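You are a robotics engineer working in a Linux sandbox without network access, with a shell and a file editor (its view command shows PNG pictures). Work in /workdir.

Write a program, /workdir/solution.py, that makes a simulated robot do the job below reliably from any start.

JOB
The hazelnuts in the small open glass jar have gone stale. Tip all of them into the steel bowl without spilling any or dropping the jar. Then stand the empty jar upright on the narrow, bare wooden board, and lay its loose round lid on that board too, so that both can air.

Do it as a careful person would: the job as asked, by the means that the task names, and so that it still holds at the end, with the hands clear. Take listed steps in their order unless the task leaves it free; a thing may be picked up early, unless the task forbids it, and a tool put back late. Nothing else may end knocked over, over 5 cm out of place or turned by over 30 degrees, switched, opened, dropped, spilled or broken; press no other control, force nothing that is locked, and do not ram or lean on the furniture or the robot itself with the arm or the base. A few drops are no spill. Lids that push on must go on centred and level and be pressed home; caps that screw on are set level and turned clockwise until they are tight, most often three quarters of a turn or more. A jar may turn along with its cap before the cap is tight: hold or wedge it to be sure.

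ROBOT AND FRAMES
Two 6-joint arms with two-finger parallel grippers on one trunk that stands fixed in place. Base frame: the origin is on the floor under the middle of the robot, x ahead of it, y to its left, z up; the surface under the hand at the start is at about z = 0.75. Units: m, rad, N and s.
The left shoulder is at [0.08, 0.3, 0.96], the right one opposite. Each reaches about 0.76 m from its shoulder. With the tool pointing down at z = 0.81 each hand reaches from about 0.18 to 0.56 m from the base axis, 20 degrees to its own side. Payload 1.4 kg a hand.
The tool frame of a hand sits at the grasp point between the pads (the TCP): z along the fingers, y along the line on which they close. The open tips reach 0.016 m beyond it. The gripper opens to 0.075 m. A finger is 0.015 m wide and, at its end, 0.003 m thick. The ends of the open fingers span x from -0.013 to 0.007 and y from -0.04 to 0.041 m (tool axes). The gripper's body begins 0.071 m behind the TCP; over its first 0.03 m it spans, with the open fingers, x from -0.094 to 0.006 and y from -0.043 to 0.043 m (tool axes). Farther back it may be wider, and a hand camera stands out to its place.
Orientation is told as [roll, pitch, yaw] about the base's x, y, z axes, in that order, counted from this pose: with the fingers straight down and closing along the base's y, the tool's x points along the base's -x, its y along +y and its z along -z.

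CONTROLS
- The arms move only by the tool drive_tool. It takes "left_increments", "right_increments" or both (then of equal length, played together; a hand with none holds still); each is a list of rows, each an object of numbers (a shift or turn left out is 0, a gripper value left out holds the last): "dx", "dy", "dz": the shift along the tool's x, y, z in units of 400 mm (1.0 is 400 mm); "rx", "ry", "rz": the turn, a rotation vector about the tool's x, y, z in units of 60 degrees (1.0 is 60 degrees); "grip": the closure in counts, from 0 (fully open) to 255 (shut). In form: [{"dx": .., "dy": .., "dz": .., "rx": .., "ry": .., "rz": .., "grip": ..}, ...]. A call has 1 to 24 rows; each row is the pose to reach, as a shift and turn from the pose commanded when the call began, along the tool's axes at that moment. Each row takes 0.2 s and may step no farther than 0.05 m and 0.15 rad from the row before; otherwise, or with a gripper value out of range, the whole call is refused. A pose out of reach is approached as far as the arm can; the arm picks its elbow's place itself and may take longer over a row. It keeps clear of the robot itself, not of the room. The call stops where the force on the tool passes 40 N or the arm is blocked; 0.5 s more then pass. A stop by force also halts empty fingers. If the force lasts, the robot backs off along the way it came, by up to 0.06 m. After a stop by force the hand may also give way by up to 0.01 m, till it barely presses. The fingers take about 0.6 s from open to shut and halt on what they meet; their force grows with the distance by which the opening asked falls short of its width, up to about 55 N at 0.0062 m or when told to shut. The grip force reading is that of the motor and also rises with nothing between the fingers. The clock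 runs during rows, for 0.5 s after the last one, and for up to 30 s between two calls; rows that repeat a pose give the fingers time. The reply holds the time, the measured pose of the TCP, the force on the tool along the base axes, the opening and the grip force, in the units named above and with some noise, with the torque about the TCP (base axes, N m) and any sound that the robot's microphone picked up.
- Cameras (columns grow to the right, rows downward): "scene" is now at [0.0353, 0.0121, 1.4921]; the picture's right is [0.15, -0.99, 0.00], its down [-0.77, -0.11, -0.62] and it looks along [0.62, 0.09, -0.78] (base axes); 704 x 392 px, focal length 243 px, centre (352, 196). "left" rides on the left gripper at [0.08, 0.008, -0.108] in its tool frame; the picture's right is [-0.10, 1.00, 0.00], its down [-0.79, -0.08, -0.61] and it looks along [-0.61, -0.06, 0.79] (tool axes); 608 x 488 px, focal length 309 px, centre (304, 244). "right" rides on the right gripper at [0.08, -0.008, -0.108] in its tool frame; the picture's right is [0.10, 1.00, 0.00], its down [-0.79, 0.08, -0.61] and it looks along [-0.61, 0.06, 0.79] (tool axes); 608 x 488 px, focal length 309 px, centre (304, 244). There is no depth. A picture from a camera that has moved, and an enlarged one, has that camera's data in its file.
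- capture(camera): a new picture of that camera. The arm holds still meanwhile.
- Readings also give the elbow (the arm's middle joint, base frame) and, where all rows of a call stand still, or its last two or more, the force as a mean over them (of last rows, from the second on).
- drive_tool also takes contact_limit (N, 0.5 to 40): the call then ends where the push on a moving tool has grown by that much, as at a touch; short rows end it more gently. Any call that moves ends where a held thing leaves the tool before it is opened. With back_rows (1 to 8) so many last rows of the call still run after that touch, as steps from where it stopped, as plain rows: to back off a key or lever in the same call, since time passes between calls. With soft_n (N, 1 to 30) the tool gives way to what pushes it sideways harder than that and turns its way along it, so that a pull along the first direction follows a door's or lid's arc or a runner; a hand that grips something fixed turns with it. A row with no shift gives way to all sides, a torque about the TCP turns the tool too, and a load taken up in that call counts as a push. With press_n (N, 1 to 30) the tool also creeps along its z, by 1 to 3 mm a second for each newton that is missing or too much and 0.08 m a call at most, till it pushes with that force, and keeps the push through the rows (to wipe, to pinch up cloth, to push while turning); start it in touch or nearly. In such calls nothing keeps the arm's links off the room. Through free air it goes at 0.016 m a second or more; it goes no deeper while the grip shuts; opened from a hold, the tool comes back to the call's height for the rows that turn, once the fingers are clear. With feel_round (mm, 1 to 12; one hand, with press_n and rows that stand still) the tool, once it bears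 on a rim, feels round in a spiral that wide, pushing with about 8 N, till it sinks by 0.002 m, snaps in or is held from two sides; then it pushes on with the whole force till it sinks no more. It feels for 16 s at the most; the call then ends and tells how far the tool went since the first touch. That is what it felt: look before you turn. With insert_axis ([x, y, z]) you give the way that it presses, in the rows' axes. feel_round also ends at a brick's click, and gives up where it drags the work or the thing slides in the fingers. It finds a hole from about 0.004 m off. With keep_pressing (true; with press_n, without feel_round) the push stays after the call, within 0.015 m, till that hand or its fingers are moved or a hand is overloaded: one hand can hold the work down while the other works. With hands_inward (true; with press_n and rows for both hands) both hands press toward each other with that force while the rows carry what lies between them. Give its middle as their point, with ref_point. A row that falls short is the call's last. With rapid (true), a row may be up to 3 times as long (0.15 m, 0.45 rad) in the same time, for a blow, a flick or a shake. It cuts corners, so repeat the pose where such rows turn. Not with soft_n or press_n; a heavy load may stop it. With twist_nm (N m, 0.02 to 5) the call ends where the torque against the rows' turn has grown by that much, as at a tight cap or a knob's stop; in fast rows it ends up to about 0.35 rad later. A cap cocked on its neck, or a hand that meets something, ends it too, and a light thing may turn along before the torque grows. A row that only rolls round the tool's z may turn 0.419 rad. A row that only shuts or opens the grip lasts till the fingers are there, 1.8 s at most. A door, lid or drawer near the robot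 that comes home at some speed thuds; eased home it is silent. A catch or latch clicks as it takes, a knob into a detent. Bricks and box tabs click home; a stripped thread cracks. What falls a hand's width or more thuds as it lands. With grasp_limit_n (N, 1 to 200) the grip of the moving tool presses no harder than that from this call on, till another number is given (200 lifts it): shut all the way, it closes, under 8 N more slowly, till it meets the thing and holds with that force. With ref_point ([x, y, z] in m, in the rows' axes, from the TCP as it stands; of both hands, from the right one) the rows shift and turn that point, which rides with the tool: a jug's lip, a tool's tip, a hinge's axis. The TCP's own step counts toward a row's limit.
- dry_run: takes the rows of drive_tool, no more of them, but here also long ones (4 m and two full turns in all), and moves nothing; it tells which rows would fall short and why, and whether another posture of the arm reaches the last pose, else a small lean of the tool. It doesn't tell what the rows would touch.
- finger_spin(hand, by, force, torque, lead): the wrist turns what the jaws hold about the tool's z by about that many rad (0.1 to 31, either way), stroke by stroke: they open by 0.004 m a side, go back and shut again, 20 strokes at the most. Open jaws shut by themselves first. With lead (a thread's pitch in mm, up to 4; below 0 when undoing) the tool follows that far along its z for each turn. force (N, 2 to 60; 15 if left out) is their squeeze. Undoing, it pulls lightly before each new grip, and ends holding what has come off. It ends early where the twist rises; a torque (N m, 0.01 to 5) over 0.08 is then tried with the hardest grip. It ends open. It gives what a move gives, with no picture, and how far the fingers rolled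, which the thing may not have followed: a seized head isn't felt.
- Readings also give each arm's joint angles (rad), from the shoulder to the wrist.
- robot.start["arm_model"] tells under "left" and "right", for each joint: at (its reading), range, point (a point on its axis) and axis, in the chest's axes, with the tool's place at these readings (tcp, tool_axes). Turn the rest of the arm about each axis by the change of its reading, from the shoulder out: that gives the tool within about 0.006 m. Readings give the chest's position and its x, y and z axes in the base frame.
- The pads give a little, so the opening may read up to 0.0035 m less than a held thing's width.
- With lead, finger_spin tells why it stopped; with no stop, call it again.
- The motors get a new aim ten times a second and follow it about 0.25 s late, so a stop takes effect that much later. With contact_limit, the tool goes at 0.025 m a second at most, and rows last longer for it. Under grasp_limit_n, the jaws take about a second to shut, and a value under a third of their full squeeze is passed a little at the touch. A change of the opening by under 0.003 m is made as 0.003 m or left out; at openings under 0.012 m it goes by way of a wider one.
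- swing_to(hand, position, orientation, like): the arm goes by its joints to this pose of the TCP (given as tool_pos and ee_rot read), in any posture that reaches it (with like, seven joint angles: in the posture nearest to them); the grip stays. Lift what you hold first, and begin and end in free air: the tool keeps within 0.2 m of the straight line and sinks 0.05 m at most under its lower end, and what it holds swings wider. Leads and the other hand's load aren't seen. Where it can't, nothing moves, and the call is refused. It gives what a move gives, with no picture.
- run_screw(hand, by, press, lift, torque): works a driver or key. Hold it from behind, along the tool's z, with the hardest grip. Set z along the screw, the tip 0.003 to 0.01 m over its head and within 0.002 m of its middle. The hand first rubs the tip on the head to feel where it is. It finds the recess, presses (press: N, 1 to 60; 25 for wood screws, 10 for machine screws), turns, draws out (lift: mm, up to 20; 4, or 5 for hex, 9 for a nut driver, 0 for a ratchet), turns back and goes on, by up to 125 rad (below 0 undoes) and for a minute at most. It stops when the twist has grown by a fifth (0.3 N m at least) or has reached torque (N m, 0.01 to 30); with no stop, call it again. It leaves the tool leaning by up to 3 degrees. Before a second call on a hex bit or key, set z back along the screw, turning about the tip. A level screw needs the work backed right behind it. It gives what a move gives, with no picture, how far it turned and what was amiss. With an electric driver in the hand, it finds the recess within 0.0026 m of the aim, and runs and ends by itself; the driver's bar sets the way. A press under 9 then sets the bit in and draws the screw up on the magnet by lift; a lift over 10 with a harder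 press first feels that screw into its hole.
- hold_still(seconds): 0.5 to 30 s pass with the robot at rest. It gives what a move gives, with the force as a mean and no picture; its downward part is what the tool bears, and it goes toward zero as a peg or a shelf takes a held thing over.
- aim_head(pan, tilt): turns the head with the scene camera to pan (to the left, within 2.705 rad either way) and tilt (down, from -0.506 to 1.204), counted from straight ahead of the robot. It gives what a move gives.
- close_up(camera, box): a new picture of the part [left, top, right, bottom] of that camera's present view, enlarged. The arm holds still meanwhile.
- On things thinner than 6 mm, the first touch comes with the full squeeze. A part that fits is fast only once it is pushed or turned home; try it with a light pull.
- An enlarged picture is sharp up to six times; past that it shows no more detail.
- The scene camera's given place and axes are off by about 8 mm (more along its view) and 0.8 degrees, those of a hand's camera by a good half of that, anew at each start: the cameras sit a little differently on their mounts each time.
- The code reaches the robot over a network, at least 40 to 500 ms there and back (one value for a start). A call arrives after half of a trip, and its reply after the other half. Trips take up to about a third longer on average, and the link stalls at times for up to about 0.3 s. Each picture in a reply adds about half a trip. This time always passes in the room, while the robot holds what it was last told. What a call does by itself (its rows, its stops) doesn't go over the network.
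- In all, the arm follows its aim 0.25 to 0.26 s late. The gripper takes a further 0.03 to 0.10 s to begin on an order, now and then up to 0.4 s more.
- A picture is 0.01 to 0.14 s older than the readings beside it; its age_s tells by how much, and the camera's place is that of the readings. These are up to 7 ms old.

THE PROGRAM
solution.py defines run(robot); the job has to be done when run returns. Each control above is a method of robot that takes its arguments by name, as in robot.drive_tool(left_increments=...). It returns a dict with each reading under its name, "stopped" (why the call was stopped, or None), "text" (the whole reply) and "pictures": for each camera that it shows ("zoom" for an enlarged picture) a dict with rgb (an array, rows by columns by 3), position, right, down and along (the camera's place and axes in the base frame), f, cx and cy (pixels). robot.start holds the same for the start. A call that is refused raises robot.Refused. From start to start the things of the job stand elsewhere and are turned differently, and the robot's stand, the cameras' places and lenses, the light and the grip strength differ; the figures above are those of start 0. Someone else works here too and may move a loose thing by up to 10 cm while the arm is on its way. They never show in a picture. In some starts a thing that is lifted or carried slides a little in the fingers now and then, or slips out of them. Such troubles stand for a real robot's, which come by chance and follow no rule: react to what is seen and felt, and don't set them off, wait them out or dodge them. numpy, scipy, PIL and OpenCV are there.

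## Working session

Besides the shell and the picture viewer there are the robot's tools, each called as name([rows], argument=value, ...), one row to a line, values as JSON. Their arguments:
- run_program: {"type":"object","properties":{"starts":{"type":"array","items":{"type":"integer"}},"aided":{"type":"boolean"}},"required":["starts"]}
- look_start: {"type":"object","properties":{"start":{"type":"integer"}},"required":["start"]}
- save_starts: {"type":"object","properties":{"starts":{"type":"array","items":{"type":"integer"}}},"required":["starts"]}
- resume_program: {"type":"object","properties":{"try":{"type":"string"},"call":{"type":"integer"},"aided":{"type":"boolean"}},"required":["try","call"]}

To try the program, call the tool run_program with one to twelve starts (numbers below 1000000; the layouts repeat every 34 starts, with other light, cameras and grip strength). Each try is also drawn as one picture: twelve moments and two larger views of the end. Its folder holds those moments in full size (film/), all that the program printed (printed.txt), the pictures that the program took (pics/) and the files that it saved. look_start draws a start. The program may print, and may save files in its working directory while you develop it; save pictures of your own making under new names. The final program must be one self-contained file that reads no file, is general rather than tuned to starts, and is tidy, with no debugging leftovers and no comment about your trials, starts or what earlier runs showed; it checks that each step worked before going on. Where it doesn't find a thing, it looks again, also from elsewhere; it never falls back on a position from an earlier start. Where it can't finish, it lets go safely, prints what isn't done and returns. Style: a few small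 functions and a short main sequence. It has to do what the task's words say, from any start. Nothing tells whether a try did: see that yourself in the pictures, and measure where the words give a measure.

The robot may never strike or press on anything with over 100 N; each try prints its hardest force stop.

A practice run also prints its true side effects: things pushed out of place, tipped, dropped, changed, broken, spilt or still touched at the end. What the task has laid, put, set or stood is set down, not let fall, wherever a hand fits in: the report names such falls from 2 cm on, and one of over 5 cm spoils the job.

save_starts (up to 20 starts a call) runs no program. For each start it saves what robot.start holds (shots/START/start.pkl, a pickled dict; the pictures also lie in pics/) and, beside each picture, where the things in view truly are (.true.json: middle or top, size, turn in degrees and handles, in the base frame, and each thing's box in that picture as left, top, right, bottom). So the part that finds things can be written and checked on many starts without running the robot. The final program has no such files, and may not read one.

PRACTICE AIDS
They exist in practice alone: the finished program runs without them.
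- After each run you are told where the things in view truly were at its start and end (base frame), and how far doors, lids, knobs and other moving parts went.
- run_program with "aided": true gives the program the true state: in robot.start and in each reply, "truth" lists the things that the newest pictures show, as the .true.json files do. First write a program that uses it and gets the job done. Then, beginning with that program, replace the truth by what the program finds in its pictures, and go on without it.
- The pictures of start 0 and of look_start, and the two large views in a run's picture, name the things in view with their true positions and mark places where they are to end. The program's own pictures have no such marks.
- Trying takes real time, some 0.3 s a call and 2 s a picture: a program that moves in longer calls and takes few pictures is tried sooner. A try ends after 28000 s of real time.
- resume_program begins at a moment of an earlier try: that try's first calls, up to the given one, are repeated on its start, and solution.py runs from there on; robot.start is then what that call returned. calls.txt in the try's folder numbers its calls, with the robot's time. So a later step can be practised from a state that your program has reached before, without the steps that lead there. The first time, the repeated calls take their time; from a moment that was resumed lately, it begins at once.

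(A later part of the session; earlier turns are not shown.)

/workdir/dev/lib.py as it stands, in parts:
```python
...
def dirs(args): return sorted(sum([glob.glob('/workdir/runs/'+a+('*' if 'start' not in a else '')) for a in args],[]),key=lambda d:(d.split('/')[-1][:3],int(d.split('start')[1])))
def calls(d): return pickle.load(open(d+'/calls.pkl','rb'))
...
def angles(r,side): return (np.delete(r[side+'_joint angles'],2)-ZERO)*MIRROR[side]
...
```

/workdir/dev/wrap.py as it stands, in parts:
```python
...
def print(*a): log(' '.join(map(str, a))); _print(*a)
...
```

```bash
cd /workdir && grep -H "under \|nuts " runs/014_start*/log.txt | cut -c6-120; grep -l "blocked" runs/*/log.txt; cat dev/pic.py dev/lib.py dev/held.py dev/tilt.py
```

```text
014_start38/log.txt:[40 63s] under 0.18 [ 4. 13. -0.]
014_start38/log.txt:[88 138s] under 0.12 [ 2. 14. -1.]
014_start38/log.txt:[88 138s] Trouble: the bowl is not under the jar.
014_start38/log.txt:[134 206s] under 0.14 [ 1. 17. -1.]
014_start38/log.txt:[184 293s] under 0.13 [ 5.  9. -0.]
014_start38/log.txt:[190 311s] nuts 0.0057 ring 0.35 [ -1.   1.  -1. -86.  18. -42.]
014_start38/log.txt:[259 410s] Done: the hazelnuts are in the bowl, and the jar and its lid are on the board.
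014_start39/log.txt:[40 61s] under 0.20 [ 6. -6. -3.]
014_start39/log.txt:[46 78s] nuts 0.0020 ring 0.32 [-2.  1. -1. 56.  9. 46.]
014_start39/log.txt:[146 209s] Done: the hazelnuts are in the bowl, and the jar and its lid are on the board.
014_start42/log.txt:[80 117s] under 0.23 [ 2. -2.  4.]
014_start42/log.txt:[86 135s] nuts 0.0079 ring 0.32 [-4. -1. -3. 88. 41. 12.]
014_start42/log.txt:[185 276s] Done: the hazelnuts are in the bowl, and the jar and its lid are on the board.
014_start43/log.txt:[129 210s] under 0.19 [15. -6.  5.]
014_start43/log.txt:[135 228s] nuts 0.0033 ring 0.34 [  -1.   -3.    1.   -7.  -15. -150.]
014_start43/log.txt:[233 369s] Done: the hazelnuts are in the bowl, and the jar and its lid are on the board.
014_start44/log.txt:[79 143s] under 0.19 [2. 2. 4.]
014_start44/log.txt:[131 243s] under 0.17 [-0.  1.  7.]
014_start44/log.txt:[183 343s] under 0.16 [ 2. -0.  3.]
014_start44/log.txt:[189 362s] nuts 0.0002 ring 0.35 [  0.   1.  -1. -75.  16. -11.]
014_start44/log.txt:[251 458s] Done: the hazelnuts are in the bowl, and the jar and its lid are on the board.
014_start47/log.txt:[39 63s] under 0.13 [6. 4. 3.]
014_start47/log.txt:[45 80s] nuts 0.0004 ring 0.33 [   1.   -1.   -8. -131.   30. -103.]
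014_start47/log.txt:[145 215s] Done: the hazelnuts are in the bowl, and the jar and its lid are on the board.
014_start50/log.txt:[40 58s] under 0.16 [7. 1. 3.]
014_start50/log.txt:[46 75s] nuts 0.0001 ring 0.33 [-1. -0.  1. 87.  9. 52.]
014_start50/log.txt:[145 204s] Done: the hazelnuts are in the bowl, and the jar and its lid are on the board.
014_start52/log.txt:[41 72s] under 0.15 [-3.  0.  2.]
014_start52/log.txt:[93 165s] under 0.13 [-6.  2.  1.]
014_start52/log.txt:[146 266s] under 0.11 [-6. -2. -1.]
014_start52/log.txt:[146 266s] Trouble: the bowl is not under the jar.
014_start52/log.txt:[195 348s] under 0.12 [-7. -3. -3.]
014_start52/log.txt:[195 348s] Trouble: the bowl is not under the jar.
014_start52/log.txt:[243 427s] under 0.12 [  5.  -8. -10.]
014_start52/log.txt:[243 427s] Trouble: the bowl is not under the jar.
014_start52/log.txt:[263 456s] Not done: tipping the hazelnuts into the bowl, putting the jar on the board, putting
014_start55/log.txt:[40 62s] under 0.18 [ 0. -7.  0.]
014_start55/log.txt:[46 80s] nuts 0.0015 ring 0.27 [  0.   1.  -3.  19.  22. -32.]
014_start55/log.txt:[145 214s] Done: the hazelnuts are in the bowl, and the jar and its lid are on the board.
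014_start57/log.txt:[81 119s] under 0.21 [3. 3. 6.]
014_start57/log.txt:[87 138s] nuts 0.0042 ring 0.32 [-3. -1. -0. 17.  7. 26.]
014_start57/log.txt:[196 292s] Done: the hazelnuts are in the bowl, and the jar and its lid are on the board.
014_start58/log.txt:[40 64s] under 0.21 [-1. -5.  2.]
014_start58/log.txt:[46 81s] nuts 0.0030 ring 0.33 [  -5.   -2.    1. -125.   19.  -98.]
014_start58/log.txt:[146 215s] Done: the hazelnuts are in the bowl, and the jar and its lid are on the board.
014_start62/log.txt:[77 106s] under 0.15 [ 5.  6. -3.]
014_start62/log.txt:[83 124s] nuts 0.0019 ring 0.31 [ 0.  0. -4. 15. 51. 18.]
014_start62/log.txt:[180 247s] Done: the hazelnuts are in the bowl, and the jar and its lid are on the board.
runs/012_start4/log.txt
runs/014_start38/log.txt
runs/014_start43/log.txt
runs/014_start44/log.txt
runs/014_start52/log.txt
import pickle,sys,numpy as np,cv2
sys.path.insert(0,'/workdir')
def calls(d): return pickle.load(open('/workdir/runs/'+d+'/calls.pkl','rb'))
def pic(c):
    p=dict(list(c['pics'].values())[0]); p['rgb']=cv2.imdecode(p['rgb'],1); return p
def sheet(ims,cols,out='view/a.png',w=None):
    H=max(i.shape[0] for i in ims); W=max(i.shape[1] for i in ims)
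    ims=[np.pad(i,((0,H-i.shape[0]),(0,W-i.shape[1]),(0,0))) for i in ims]
    ims+=[ims[0]*0]*(-len(ims)%cols)
    a=np.vstack([np.hstack(ims[k:k+cols]) for k in range(0,len(ims),cols)])
    if w: a=cv2.resize(a,None,fx=w/a.shape[1],fy=w/a.shape[1],interpolation=cv2.INTER_AREA)
    cv2.imwrite('/workdir/'+out,a[...,::-1])
if __name__=='__main__':
    ims=[]
    for a in sys.argv[2:]:
        d,ns=a.split(':'); C=calls(d)
        ims+=[pic(C[int(n)-1])['rgb'] for n in ns.split(',')]
    sheet(ims,int(sys.argv[1]),w=1600)
import sys,pickle,glob,time
for f in('a_model','b_see','c_arm','d_plan'): exec(open(f'/workdir/src/{f}.py').read())
def log(t): pass
np.set_printoptions(precision=3,suppress=True,linewidth=190)
def dirs(args): return sorted(sum([glob.glob('/workdir/runs/'+a+('*' if 'start' not in a else '')) for a in args],[]),key=lambda d:(d.split('/')[-1][:3],int(d.split('start')[1])))
def calls(d): return pickle.load(open(d+'/calls.pkl','rb'))
def pic(c):
    p=dict(list(c['pics'].values())[0]); p['rgb']=cv2.imdecode(p['rgb'],1); return p
def angles(r,side): return (np.delete(r[side+'_joint angles'],2)-ZERO)*MIRROR[side]
def tool_view(C,i):
    side=C[i]['kw']['camera']; r=C[i-1]['read']; v=View(pic(C[i]))
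    axes=Rotation.from_euler('xyz',r[side+'_ee_rot']).as_matrix()@DOWN
    v.move(-axes.T@r[side+'_tool_pos'],axes.T); return v
def mount(C,side):
    m=[tool_view(C,i).fit(FINGERS,np.zeros(6),[.016]*3+[0]*3,8000)[0][:3] for i,c in enumerate(C) if c['name']=='capture' and c['kw']['camera']==side and not c['held']][:3]
    return np.median(m,0)
def sheet(ims,cols,out='view/a.png',w=None):
    H=max(i.shape[0] for i in ims); W=max(i.shape[1] for i in ims)
    ims=[np.pad(i,((0,H-i.shape[0]),(0,W-i.shape[1]),(0,0))) for i in ims]
    ims+=[ims[0]*0]*(-len(ims)%cols)
    a=np.vstack([np.hstack(ims[k:k+cols]) for k in range(0,len(ims),cols)])
    if w: a=cv2.resize(a,None,fx=w/a.shape[1],fy=w/a.shape[1],interpolation=cv2.INTER_AREA)
    cv2.imwrite('/workdir/'+out,a[...,::-1])
import pickle,sys,glob,numpy as np
sys.path.insert(0,'/workdir')
import solution as S
np.set_printoptions(suppress=True,linewidth=200)
def dirs(args): return sorted(sum([glob.glob('runs/'+a+('*' if 'start' not in a else '')) for a in args],[]),key=lambda d:(d[:8],int(d.split('start')[1])))
if __name__=='__main__':
  for d in dirs(sys.argv[1:]):
    C=pickle.load(open(d+'/calls.pkl','rb')); out=[]; last=None
    for i,c in enumerate(C):
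        T=c['truth']
        if c['name']=='drive_tool' and c['held']:
            for side,(load,off) in c['held'].items():
                name,dip,foot,axis=load[:4]
                if name not in T: continue
                q=(np.delete(c['read'][side+'_joint angles'],2)-S.ZERO)*S.MIRROR[side]+off
                pos,rot,_=S.forward(side,q)
                p=pos+rot@(foot+axis*S.THINGS[name].height/2); tilt=np.degrees(np.arccos((rot@axis)[2]))
                e=(np.array(T[name]['centre'])-p)*1e3
                key=(name,side,dip)
                if key!=last: out.append(f'\n   {key}'); last=key; prev=None
                if prev is None or np.linalg.norm(p-prev)>0.02:
                    out.append(f"{i+1}:t{tilt:.0f}{T[name].get('tilt',0)-tilt:+.0f}[{e[0]:.0f},{e[1]:.0f},{e[2]:.0f}]"); prev=p
    print(d[5:],' '.join(out))
import pickle,sys,glob,numpy as np
for d in sorted(sum([glob.glob('runs/'+a+'*') for a in sys.argv[1:]],[]),key=lambda d:(d[:8],int(d.split('start')[1]))):
    C=pickle.load(open(d+'/calls.pkl','rb')); out=[]
    for i,c in enumerate(C):
        T=c['truth']
        if c['name']=='drive_tool' and 'jar' in T and 'bowl' in T and T['jar'].get('tilt',0)>20:
            j=np.array(T['jar']['centre']); b=np.array(T['bowl']['centre'])
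            out.append(f"{i+1}:{T['jar']['tilt']}@{np.hypot(*(j-b)[:2])*100:.0f}/{(T['jar']['foot_top_z'][0]-.851)*100:.0f}")
    print(d[5:],' '.join(out))
```

```bash
cd /workdir && cat > dev/p20.py <<'E'
import sys; sys.path.insert(0,'/workdir/dev')
from lib import *
for d in dirs(sys.argv[1:]):
    C=calls(d)
    for i,c in enumerate(C):
        if c['read'].get('stopped'):
            side='left' if 'left hand' in c['read']['stopped'] else 'right'
            print(d[-11:],i+1,c['read']['stopped'][:70])
            for k in (i-1,i,i+1):
                r=C[k]['read']
                if side+'_joint angles' in r: print('   ',k+1,r['clock'],angles(r,side),r[side+'_tool_pos'],r[side+'_force'],r[side+'_torque'],r[side+'_grip_width'])
            T=c['truth']
            print('    ',{k:(v['centre'],v.get('tilt')) for k,v in T.items()})
E
python dev/p20.py 014 012_start4; python - <<'E'
import pickle
C=pickle.load(open('/workdir/runs/014_start44/calls.pkl','rb'))
print(C[80]['read']['text']); print(C[80]['truth'])
E
```

```text
/012_start4 38 stopped in row 1 (right hand): the arm was blocked; the commanded pose
    38 77.9 [ 0.59   1.087  0.997 -0.038 -0.307  1.866] [0.5897, 0.1635, 0.926] [0.3, 0.4, 0.7] [0.14, -0.08, 0.02] 0.0655
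    39 82.4 [0.606 0.707 1.309 0.318 0.101 0.827] [0.5393, 0.0502, 0.9205] [-1.4, -2.0, -5.3] [0.17, -0.02, 0.06] 0.0655
     {'jar': ([0.607, 0.158, 0.898], 57), 'bowl': ([0.525, 0.191, 0.801], 0), 'board': ([0.658, -0.249, 0.756], 0), 'lid': ([0.48, -0.31, 0.757], 0)}
/012_start4 86 stopped in row 23 (right hand): the arm was blocked; the commanded pos
    85 176.8 [ 0.623  1.025  1.227 -0.494 -0.163  1.492] [0.5874, 0.1657, 0.9435] [8.5, 5.6, -6.1] [-0.04, 0.19, 0.01] 0.0653
    86 182.9 [ 0.74   0.976  1.23  -0.33   0.085  0.813] [0.5607, 0.1805, 0.9098] [0.3, -0.6, -0.3] [0.09, 0.01, -0.01] 0.0653
    87 187.6 [ 0.588  1.028  1.019 -0.223 -0.344  1.911] [0.594, 0.1698, 0.9975] [-3.3, -2.6, -2.3] [-0.03, -0.03, -0.03] 0.0653
     {'jar': ([0.575, 0.175, 0.894], 117), 'bowl': ([0.525, 0.191, 0.801], 0), 'board': ([0.658, -0.249, 0.756], 0), 'lid': ([0.48, -0.31, 0.757], 0)}
/012_start4 139 stopped in row 6 (right hand): the arm was blocked; the commanded pose
    138 302.1 [ 0.852  0.84   1.501 -0.934  0.157  0.155] [0.5205, 0.1973, 1.0058] [3.4, 2.7, -4.0] [-0.06, 0.1, 0.03] 0.0653
    139 304.7 [ 0.848  0.85   1.515 -0.86   0.15   0.159] [0.5196, 0.1944, 0.9748] [-1.0, -1.1, -1.1] [0.0, 0.03, 0.01] 0.0653
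    140 308.3 [ 0.723  0.934  1.236 -0.473  0.073  1.045] [0.5731, 0.1863, 0.9766] [-4.9, -4.2, -0.8] [0.01, -0.08, 0.03] 0.0653
     {'jar': ([0.535, 0.197, 0.963], 152), 'bowl': ([0.525, 0.191, 0.801], 0), 'board': ([0.658, -0.249, 0.756], 0), 'lid': ([0.48, -0.31, 0.757], 0)}
014_start38 41 stopped in row 9 (right hand): the arm was blocked; the commanded pose
    41 66.5 [ 0.986  0.939  1.381 -0.44   0.068 -1.419] [0.4793, 0.2347, 0.9154] [2.2, 1.6, -1.3] [-0.07, -0.07, -0.01] 0.0653
    42 69.1 [ 1.028  0.888  1.208 -0.265  0.272 -1.834] [0.487, 0.2426, 1.0091] [-4.1, -8.4, -3.4] [0.01, 0.02, 0.08] 0.0653
     {'jar': ([0.483, 0.247, 0.893], 85), 'bowl': ([0.527, 0.19, 0.801], 0), 'board': ([0.658, -0.249, 0.756], 0), 'lid': ([0.48, -0.31, 0.757], 0)}
014_start38 137 stopped in row 23 (right hand): the arm was blocked; the commanded pos
    136 214.0 [ 0.897  0.866  1.333 -0.471 -0.03  -0.703] [0.5075, 0.2221, 0.965] [7.6, 9.6, -6.0] [-0.17, -0.03, 0.07] 0.0653
    137 219.8 [ 0.801  0.717  1.66  -0.932 -0.068 -0.056] [0.5063, 0.1729, 1.0105] [0.0, 0.7, -1.0] [-0.03, 0.02, 0.02] 0.0653
    138 225.2 [ 1.026  0.899  1.161 -0.255  0.279 -1.838] [0.4917, 0.2452, 1.0225] [-3.1, -5.6, -2.3] [0.04, -0.04, 0.01] 0.0653
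     {'jar': ([0.519, 0.181, 1.005], 156), 'bowl': ([0.527, 0.19, 0.801], 0), 'board': ([0.658, -0.249, 0.756], 0), 'lid': ([0.48, -0.31, 0.757], 0)}
014_start43 25 stopped in row 8 (left hand): the arm was blocked (hand on something o
    25 47.9 [-0.4    1.447  0.321  1.487  0.365 -0.12 ] [0.4629, 0.0596, 0.7827] [-3.6, 1.4, 1.7] [0.04, -0.04, 0.03] 0.075
    26 48.9 [-0.4    1.438  0.323  1.478  0.367 -0.12 ] [0.466, 0.0586, 0.7858] [-4.4, 2.8, 2.2] [0.08, -0.02, 0.06] 0.075
     {'jar': ([0.593, -0.008, 0.807], 0), 'bowl': ([0.666, 0.31, 0.801], 0), 'board': ([0.552, -0.203, 0.756], 0), 'lid': ([0.397, 0.001, 0.757], 0)}
014_start43 27 stopped in row 17 (left hand): the arm was blocked; the commanded pose
    26 48.9 [-0.4    1.438  0.323  1.478  0.367 -0.12 ] [0.466, 0.0586, 0.7858] [-4.4, 2.8, 2.2] [0.08, -0.02, 0.06] 0.075
    27 53.6 [ 0.307  0.417  1.086  1.178  0.217 -0.07 ] [0.4843, 0.3944, 1.0477] [-7.3, -2.7, -5.8] [0.03, -0.09, -0.04] 0.075
    28 54.5 [ 0.307  0.415  1.086  1.185  0.217 -0.07 ] [0.4826, 0.394, 1.0469] [-6.3, -2.9, -6.2] [0.02, -0.06, 0.0] 0.075
     {'jar': ([0.593, -0.008, 0.807], 0), 'bowl': ([0.666, 0.31, 0.801], 0), 'board': ([0.552, -0.203, 0.756], 0), 'lid': ([0.397, 0.001, 0.757], 0)}
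014_start43 95 stopped in row 14 (left hand): the arm was blocked; the commanded pose
    94 154.4 [-0.449  1.398  0.321  1.187  1.121 -1.752] [0.4954, -0.0966, 0.9266] [-3.9, 2.2, 0.3] [-0.02, -0.06, 0.01] 0.075
    95 158.2 [-0.038  0.475  1.449  1.497  0.201 -0.817] [0.3563, 0.2241, 0.9531] [-5.1, 0.1, -3.6] [-0.01, -0.11, 0.02] 0.075
    96 159.2 [-0.038  0.475  1.445  1.497  0.201 -0.817] [0.3566, 0.2241, 0.9536] [-4.7, -0.3, -2.8] [-0.01, -0.11, 0.03] 0.075
     {'jar': ([0.48, -0.093, 0.807], 0), 'bowl': ([0.666, 0.31, 0.801], 0), 'board': ([0.552, -0.203, 0.756], 0), 'lid': ([0.397, 0.001, 0.757], 0)}
014_start44 81 stopped in row 23 (right hand): the arm was blocked; the commanded pos
    80 146.3 [ 0.625  1.147  0.935 -0.291  0.232  1.567] [0.6607, 0.1385, 0.9471] [14.7, 10.1, -6.6] [0.07, 0.2, 0.09] 0.0674
    81 152.4 [ 0.681  1.166  0.948 -0.401  0.272  0.915] [0.6423, 0.1582, 0.9275] [1.9, 0.0, -1.2] [0.09, 0.05, -0.01] 0.0674
    82 156.5 [ 0.581  1.107  0.81  -0.07   0.012  2.033] [0.6614, 0.1395, 1.0051] [-11.9, -7.9, -4.1] [0.03, -0.1, -0.09] 0.0674
     {'jar': ([0.662, 0.149, 0.916], 122), 'bowl': ([0.635, 0.201, 0.801], 0), 'board': ([0.602, -0.212, 0.756], 0), 'lid': ([0.429, -0.25, 0.757], 0)}
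014_start44 133 stopped in row 23 (right hand): the arm was blocked; the commanded pos
    132 247.0 [ 0.62   1.162  0.904 -0.283  0.227  1.566] [0.6645, 0.1384, 0.949] [9.2, 6.4, -4.7] [0.01, 0.12, 0.03] 0.0674
    133 253.0 [ 0.677  1.176  0.927 -0.391  0.267  0.913] [0.6448, 0.1579, 0.9281] [0.7, 1.5, -0.1] [0.07, 0.05, -0.01] 0.0674
    134 257.1 [ 0.581  1.122  0.81  -0.044  0.01   2.028] [0.6602, 0.1396, 0.9874] [-15.8, -10.7, -4.1] [0.08, -0.1, 0.01] 0.0674
     {'jar': ([0.663, 0.15, 0.916], 122), 'bowl': ([0.635, 0.201, 0.801], 0), 'board': ([0.602, -0.212, 0.756], 0), 'lid': ([0.429, -0.25, 0.757], 0)}
014_start52 43 stopped in row 23 (left hand): the arm was blocked; the commanded pose
    42 75.3 [-0.194  1.203  0.855 -0.253 -0.209 -1.497] [0.7938, 0.148, 0.9325] [14.8, -2.3, -6.0] [-0.1, 0.07, -0.06] 0.0675
    43 81.2 [-0.248  1.21   0.883 -0.368 -0.248 -0.846] [0.7847, 0.126, 0.9168] [0.6, -0.3, -0.4] [-0.12, 0.01, 0.01] 0.0675
    44 85.6 [-0.15   1.138  0.768 -0.03   0.005 -1.967] [0.7903, 0.1469, 0.9903] [-14.7, 1.7, -3.4] [0.02, -0.11, 0.0] 0.0675
     {'jar': ([0.795, 0.135, 0.913], 122), 'bowl': ([0.803, 0.074, 0.801], 0), 'board': ([0.628, -0.232, 0.756], 0), 'lid': ([0.332, -0.135, 0.757], 0)}
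014_start52 96 stopped in row 22 (left hand): the arm was blocked; the commanded pose
    95 174.0 [-0.342  1.194  0.869 -0.436  0.276  0.89 ] [0.7633, 0.0362, 0.9518] [-10.6, 2.4, -3.4] [0.1, -0.01, -0.01] 0.0655
    96 179.7 [-0.26   1.122  1.031 -0.653  0.245  0.166] [0.7619, 0.0796, 0.9627] [0.7, 0.5, -1.6] [0.04, -0.01, 0.0] 0.0655
    97 185.3 [-0.442  1.171  0.712  0.002  0.012  2.009] [0.7538, 0.0139, 0.9879] [-13.7, 6.9, -2.6] [-0.1, -0.05, -0.06] 0.0655
     {'jar': ([0.768, 0.074, 0.959], 154), 'bowl': ([0.803, 0.074, 0.801], 0), 'board': ([0.628, -0.232, 0.756], 0), 'lid': ([0.332, -0.135, 0.757], 0)}
clock: 152.4
left_tool_pos: [0.1528, 0.542, 1.0739]
left_ee_rot: [0.009, -0.696, 1.201]
left_force: [0.5, 0.3, -0.6]
left_torque: [0.01, 0.01, -0.03]
left_grip_width: 0.075
left_gripper_force: 0.1
left_joint angles: [-1.199, -0.459, 0.0, 1.906, 0.997, 1.58, 0.002]
left_elbow: [0.0252, 0.2099, 1.1968]
right_tool_pos: [0.6423, 0.1582, 0.9275]
right_ee_rot: [1.395, -0.688, -1.051]
right_force: [1.9, 0.0, -1.2]
right_torque: [0.09, 0.05, -0.01]
right_grip_width: 0.0674
right_gripper_force: 54.0
right_joint angles: [0.681, 1.166, 0.0, 0.948, -0.401, 1.843, 0.915]
right_elbow: [0.264, -0.134, 1.064]
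right joints allow a turn about the tool's z of: [1.047, -2.967]
chest position: [-0.0, 0.0001, 0.9601]
chest axes: [[1.0, 0.0, -0.0001], [0.0, 1.0, 0.0], [0.0001, 0.0, 1.0]]
head pan, tilt: [0.0, 1.0]
stops so far: 1
stopped in row 23 (right hand): the arm was blocked; the commanded pose is now the measured one
{'jar': {'name': 'hazelnuts jar', 'centre': [0.662, 0.149, 0.916], 'size': [0.068, 0.068, 0.114], 'yaw': 152.0, 'tilt': 122, 'foot_top_z': [0.857, 0.976]}, 'bowl': {'name': 'mixing bowl', 'centre': [0.635, 0.201, 0.801], 'size': [0.21, 0.2, 0.101], 'yaw': -16.0, 'tilt': 0, 'foot_top_z': [0.75, 0.851]}, 'board': {'name': 'serving board', 'centre': [0.602, -0.212, 0.756], 'size': [0.24, 0.1, 0.012], 'yaw': 134.0, 'tilt': 0, 'foot_top_z': [0.75, 0.762]}, 'lid': {'name': 'lid', 'centre': [0.429, -0.25, 0.757], 'size': [0.058, 0.057, 0.015], 'yaw': -180.0, 'tilt': 0, 'foot_top_z': [0.75, 0.765]}}
```

```bash
cd /workdir && ls runs/014_start44 && sed -n 78,84p runs/014_start44/calls.txt | cut -c1-600
```

```text
calls.pkl
calls.txt
film
film.png
log.txt
pics
printed.txt
solution.py
78 142.6 s hold_still
79 143.0 s capture
80 146.3 s drive_tool
81 152.4 s drive_tool
82 156.5 s drive_tool
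83 161.8 s drive_tool
84 163.0 s drive_tool
```

View /workdir/runs/014_start44/film.png

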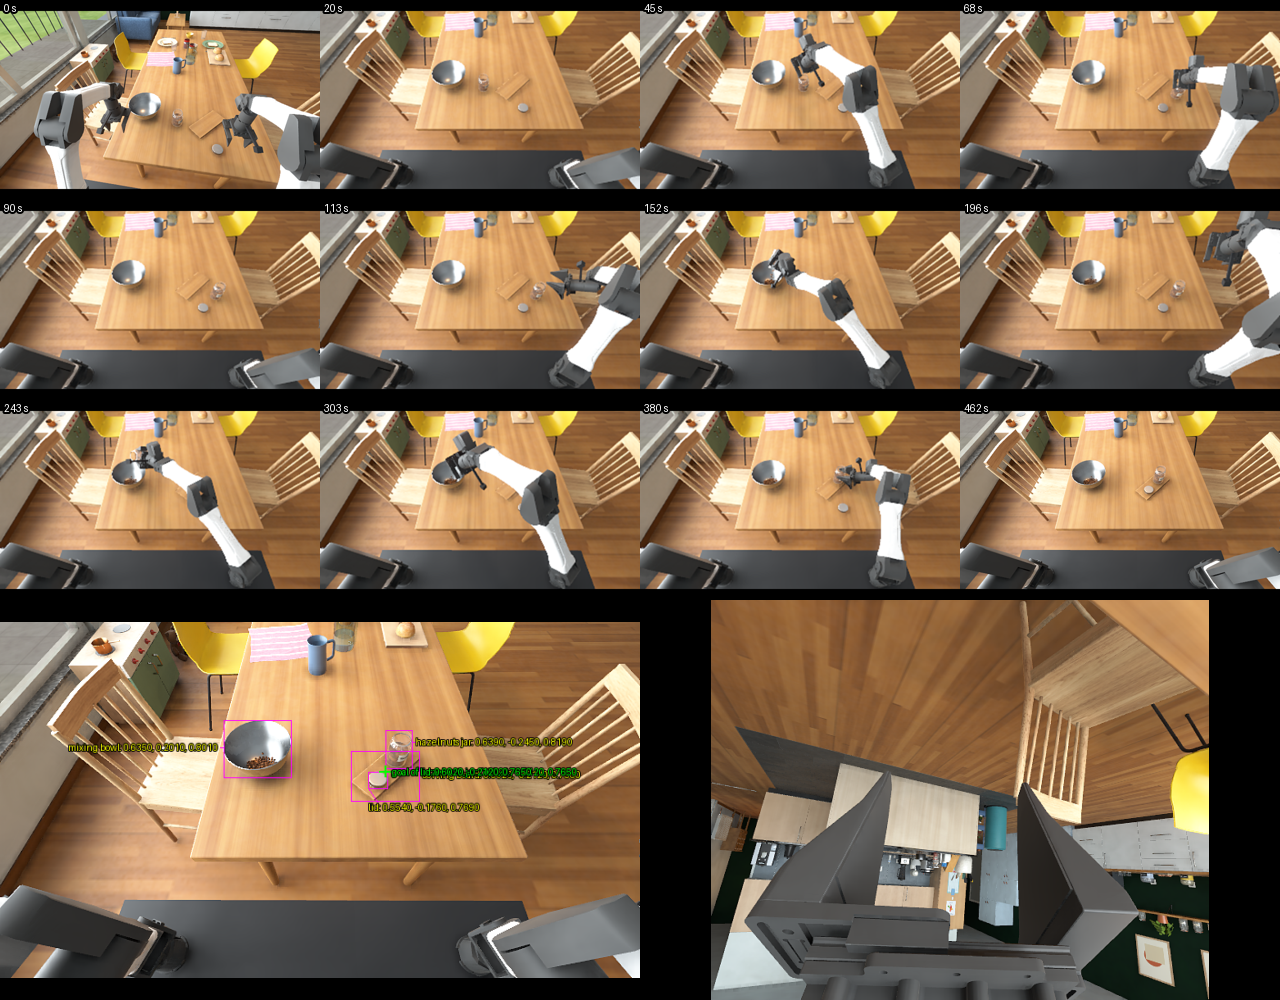

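```bash
cd /workdir && python dev/pic.py 3 014_start43:17,20,24,78,81,85,89,110,118 && python dev/held.py 014_start43 014_start38 014_start44 014_start52 | cut -c1-700; python - <<'E'
import sys; sys.path.insert(0,'/workdir/dev')
from lib import *
C=calls('/workdir/runs/014_start43')
for i in list(range(14,28))+list(range(76,96)):
    r=C[i]['read']
    if C[i]['name']=='drive_tool': print(i+1,r['clock'],angles(r,'left'),r['left_tool_pos'],r['left_force'])
E
```

```text
014_start38 
   ('jar', 'right', 154) 35:t2-1[12,3,-5] 37:t59-1[7,7,-3] 41:t86-1[7,7,-2] 42:t63-0[9,6,-3] 43:t6+1[13,4,-4] 85:t59-2[5,8,-4] 89:t0-0[11,5,-4] 92:t1-1[10,5,-4] 131:t58-1[1,6,-5] 136:t124-1[-1,5,-2] 137:t157-1[-1,4,2] 138:t63-0[2,6,-3] 139:t5-0[7,6,-5] 141:t1+0[6,6,-4] 181:t59-0[1,3,-4] 186:t123-1[-3,3,-2] 187:t160-1[-5,3,-1] 191:t60-0[0,4,-1] 192:t0+1[7,9,-1] 195:t56+0[11,10,-4] 196:t100+0[13,7,-5] 199:t60+1[11,11,-2] 200:t1+0[7,7,-3] 202:t1-1[7,7,-2] 
   ('lid', 'right', 50) 235:t0-0[10,5,2] 237:t1+1[9,7,1] 243:t0-0[9,6,2]
014_start43 
   ('jar', 'right', 55) 54:t1+0[5,-0,-3] 56:t1-0[7,-1,-1] 60:t1+0[8,-0,0] 
   ('jar', 'left', 154) 124:t2+1[-12,18,-3] 126:t59-1[-19,17,-3] 130:t90-1[-21,21,-5] 131:t122+1[-19,23,-6] 132:t161+3[-17,20,-2] 136:t61-1[-19,15,-3] 137:t1-1[-12,18,-3] 140:t0+1[-13,17,-2] 
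   ('jar', 'right', 55) 173:t0-0[9,-4,-2] 175:t0+1[8,-6,1] 179:t1+0[9,-6,1] 
   ('lid', 'right', 60) 212:t1+0[14,-4,-3] 214:t0+1[12,-3,-1] 217:t1+0[12,-4,-0]
014_start44 
   ('jar', 'right', 55) 32:t1+1[3,5,-5] 34:t0-0[7,8,-2] 37:t0+1[7,9,-1] 
   ('jar', 'right', 154) 74:t1-0[11,1,-3] 76:t59+1[8,2,-4] 81:t122+0[9,-0,-4] 82:t61+1[8,2,-3] 83:t5+0[11,-1,-2] 84:t1-0[10,2,-3] 87:t2+1[11,0,-1] 128:t60+0[7,1,-3] 133:t122+0[8,0,-3] 134:t61+0[6,1,-3] 135:t4-0[11,-2,-1] 136:t1-0[9,1,-2] 139:t1+1[11,-0,-1] 180:t60+0[7,2,-2] 185:t124-1[9,1,-7] 186:t159-0[10,1,-7] 190:t60-0[8,3,-2] 191:t1+1[11,2,-1] 195:t0-0[12,-0,-1] 
   ('lid', 'right', 60) 228:t0-0[13,3,2] 230:t0+1[14,1,3] 234:t0+1[14,-0,3]
014_start52 
   ('jar', 'left', 154) 36:t1-1[7,-3,-1] 38:t60-1[2,-4,-1] 43:t122+0[3,-5,-1] 44:t61+0[2,-10,-1] 45:t5+1[5,-2,-0] 52:t0+1[6,-1,1] 88:t1-0[4,-4,-1] 90:t60-1[-1,-7,-1] 94:t90-1[-1,-7,-4] 95:t124-1[-1,-7,-5] 96:t155-1[-1,-7,-4] 97:t61-1[1,-4,1] 98:t4-0[3,-5,-0] 103:t1-0[3,-5,0] 141:t1+0[1,-6,-0] 143:t60-0[-1,-7,-1] 144:t60-1[-1,-8,1] 147:t1+0[2,-3,-1] 152:t1+0[2,-5,0] 190:t1+0[1,-6,-3] 192:t60-1[-1,-8,-2] 196:t1+0[1,-5,-1] 200:t0-0[1,-6,-1] 238:t1-1[1,-5,-2] 240:t60-0[-2,-8,1] 244:t1-0[2,-4,-2] 247:t1+1[1,-6,-2]
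15 28.3 [0.01  0.627 0.853 1.232 0.012 0.005] [0.5333, 0.3034, 1.0189] [-4.9, 0.7, -3.8]
18 35.7 [-0.408  1.475  0.332  1.484  0.321 -0.199] [0.4564, 0.0623, 0.7661] [4.9, -1.6, -2.8]
21 41.7 [-0.407  1.459  0.262  1.489  0.349 -0.14 ] [0.4715, 0.0549, 0.7875] [0.7, 3.1, 14.2]
22 43.1 [-0.407  1.501  0.229  1.522  0.355 -0.129] [0.4637, 0.0581, 0.7771] [1.6, 4.3, 27.0]
25 47.9 [-0.4    1.447  0.321  1.487  0.365 -0.12 ] [0.4629, 0.0596, 0.7827] [-3.6, 1.4, 1.7]
26 48.9 [-0.4    1.438  0.323  1.478  0.367 -0.12 ] [0.466, 0.0586, 0.7858] [-4.4, 2.8, 2.2]
27 53.6 [ 0.307  0.417  1.086  1.178  0.217 -0.07 ] [0.4843, 0.3944, 1.0477] [-7.3, -2.7, -5.8]
28 54.5 [ 0.307  0.415  1.086  1.185  0.217 -0.07 ] [0.4826, 0.394, 1.0469] [-6.3, -2.9, -6.2]
79 135.0 [-0.391  1.253  0.646  1.098  1.131 -1.613] [0.4938, -0.0618, 0.9166] [1.9, 0.0, 1.0]
82 139.0 [-0.419  1.389  0.538  1.     1.133 -1.686] [0.5002, -0.0817, 0.8772] [9.5, -3.2, -3.5]
83 139.9 [-0.422  1.311  0.641  0.93   1.136 -1.686] [0.4987, -0.0824, 0.8928] [1.8, 0.4, -3.0]
86 143.7 [-0.428  1.384  0.499  1.004  1.138 -1.707] [0.502, -0.0875, 0.8913] [-6.5, 1.3, 1.8]
87 144.8 [-0.428  1.4    0.487  1.     1.138 -1.703] [0.5024, -0.088, 0.8868] [1.3, -0.2, 0.7]
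90 148.8 [-0.449  1.524  0.382  0.937  1.138 -1.765] [0.5038, -0.1012, 0.8516] [3.2, -0.2, -0.3]
91 149.9 [-0.45   1.543  0.304  0.951  1.133 -1.761] [0.5081, -0.1044, 0.8619] [-3.5, 1.2, 2.8]
92 151.5 [-0.45   1.627  0.302  0.869  1.161 -1.754] [0.5041, -0.1032, 0.8234] [-0.5, 1.6, 5.4]
93 152.5 [-0.45   1.644  0.279  0.883  1.152 -1.754] [0.5042, -0.1027, 0.8187] [2.8, -2.3, 3.4]
94 154.4 [-0.449  1.398  0.321  1.187  1.121 -1.752] [0.4954, -0.0966, 0.9266] [-3.9, 2.2, 0.3]
95 158.2 [-0.038  0.475  1.449  1.497  0.201 -0.817] [0.3563, 0.2241, 0.9531] [-5.1, 0.1, -3.6]
96 159.2 [-0.038  0.475  1.445  1.497  0.201 -0.817] [0.3566, 0.2241, 0.9536] [-4.7, -0.3, -2.8]
```

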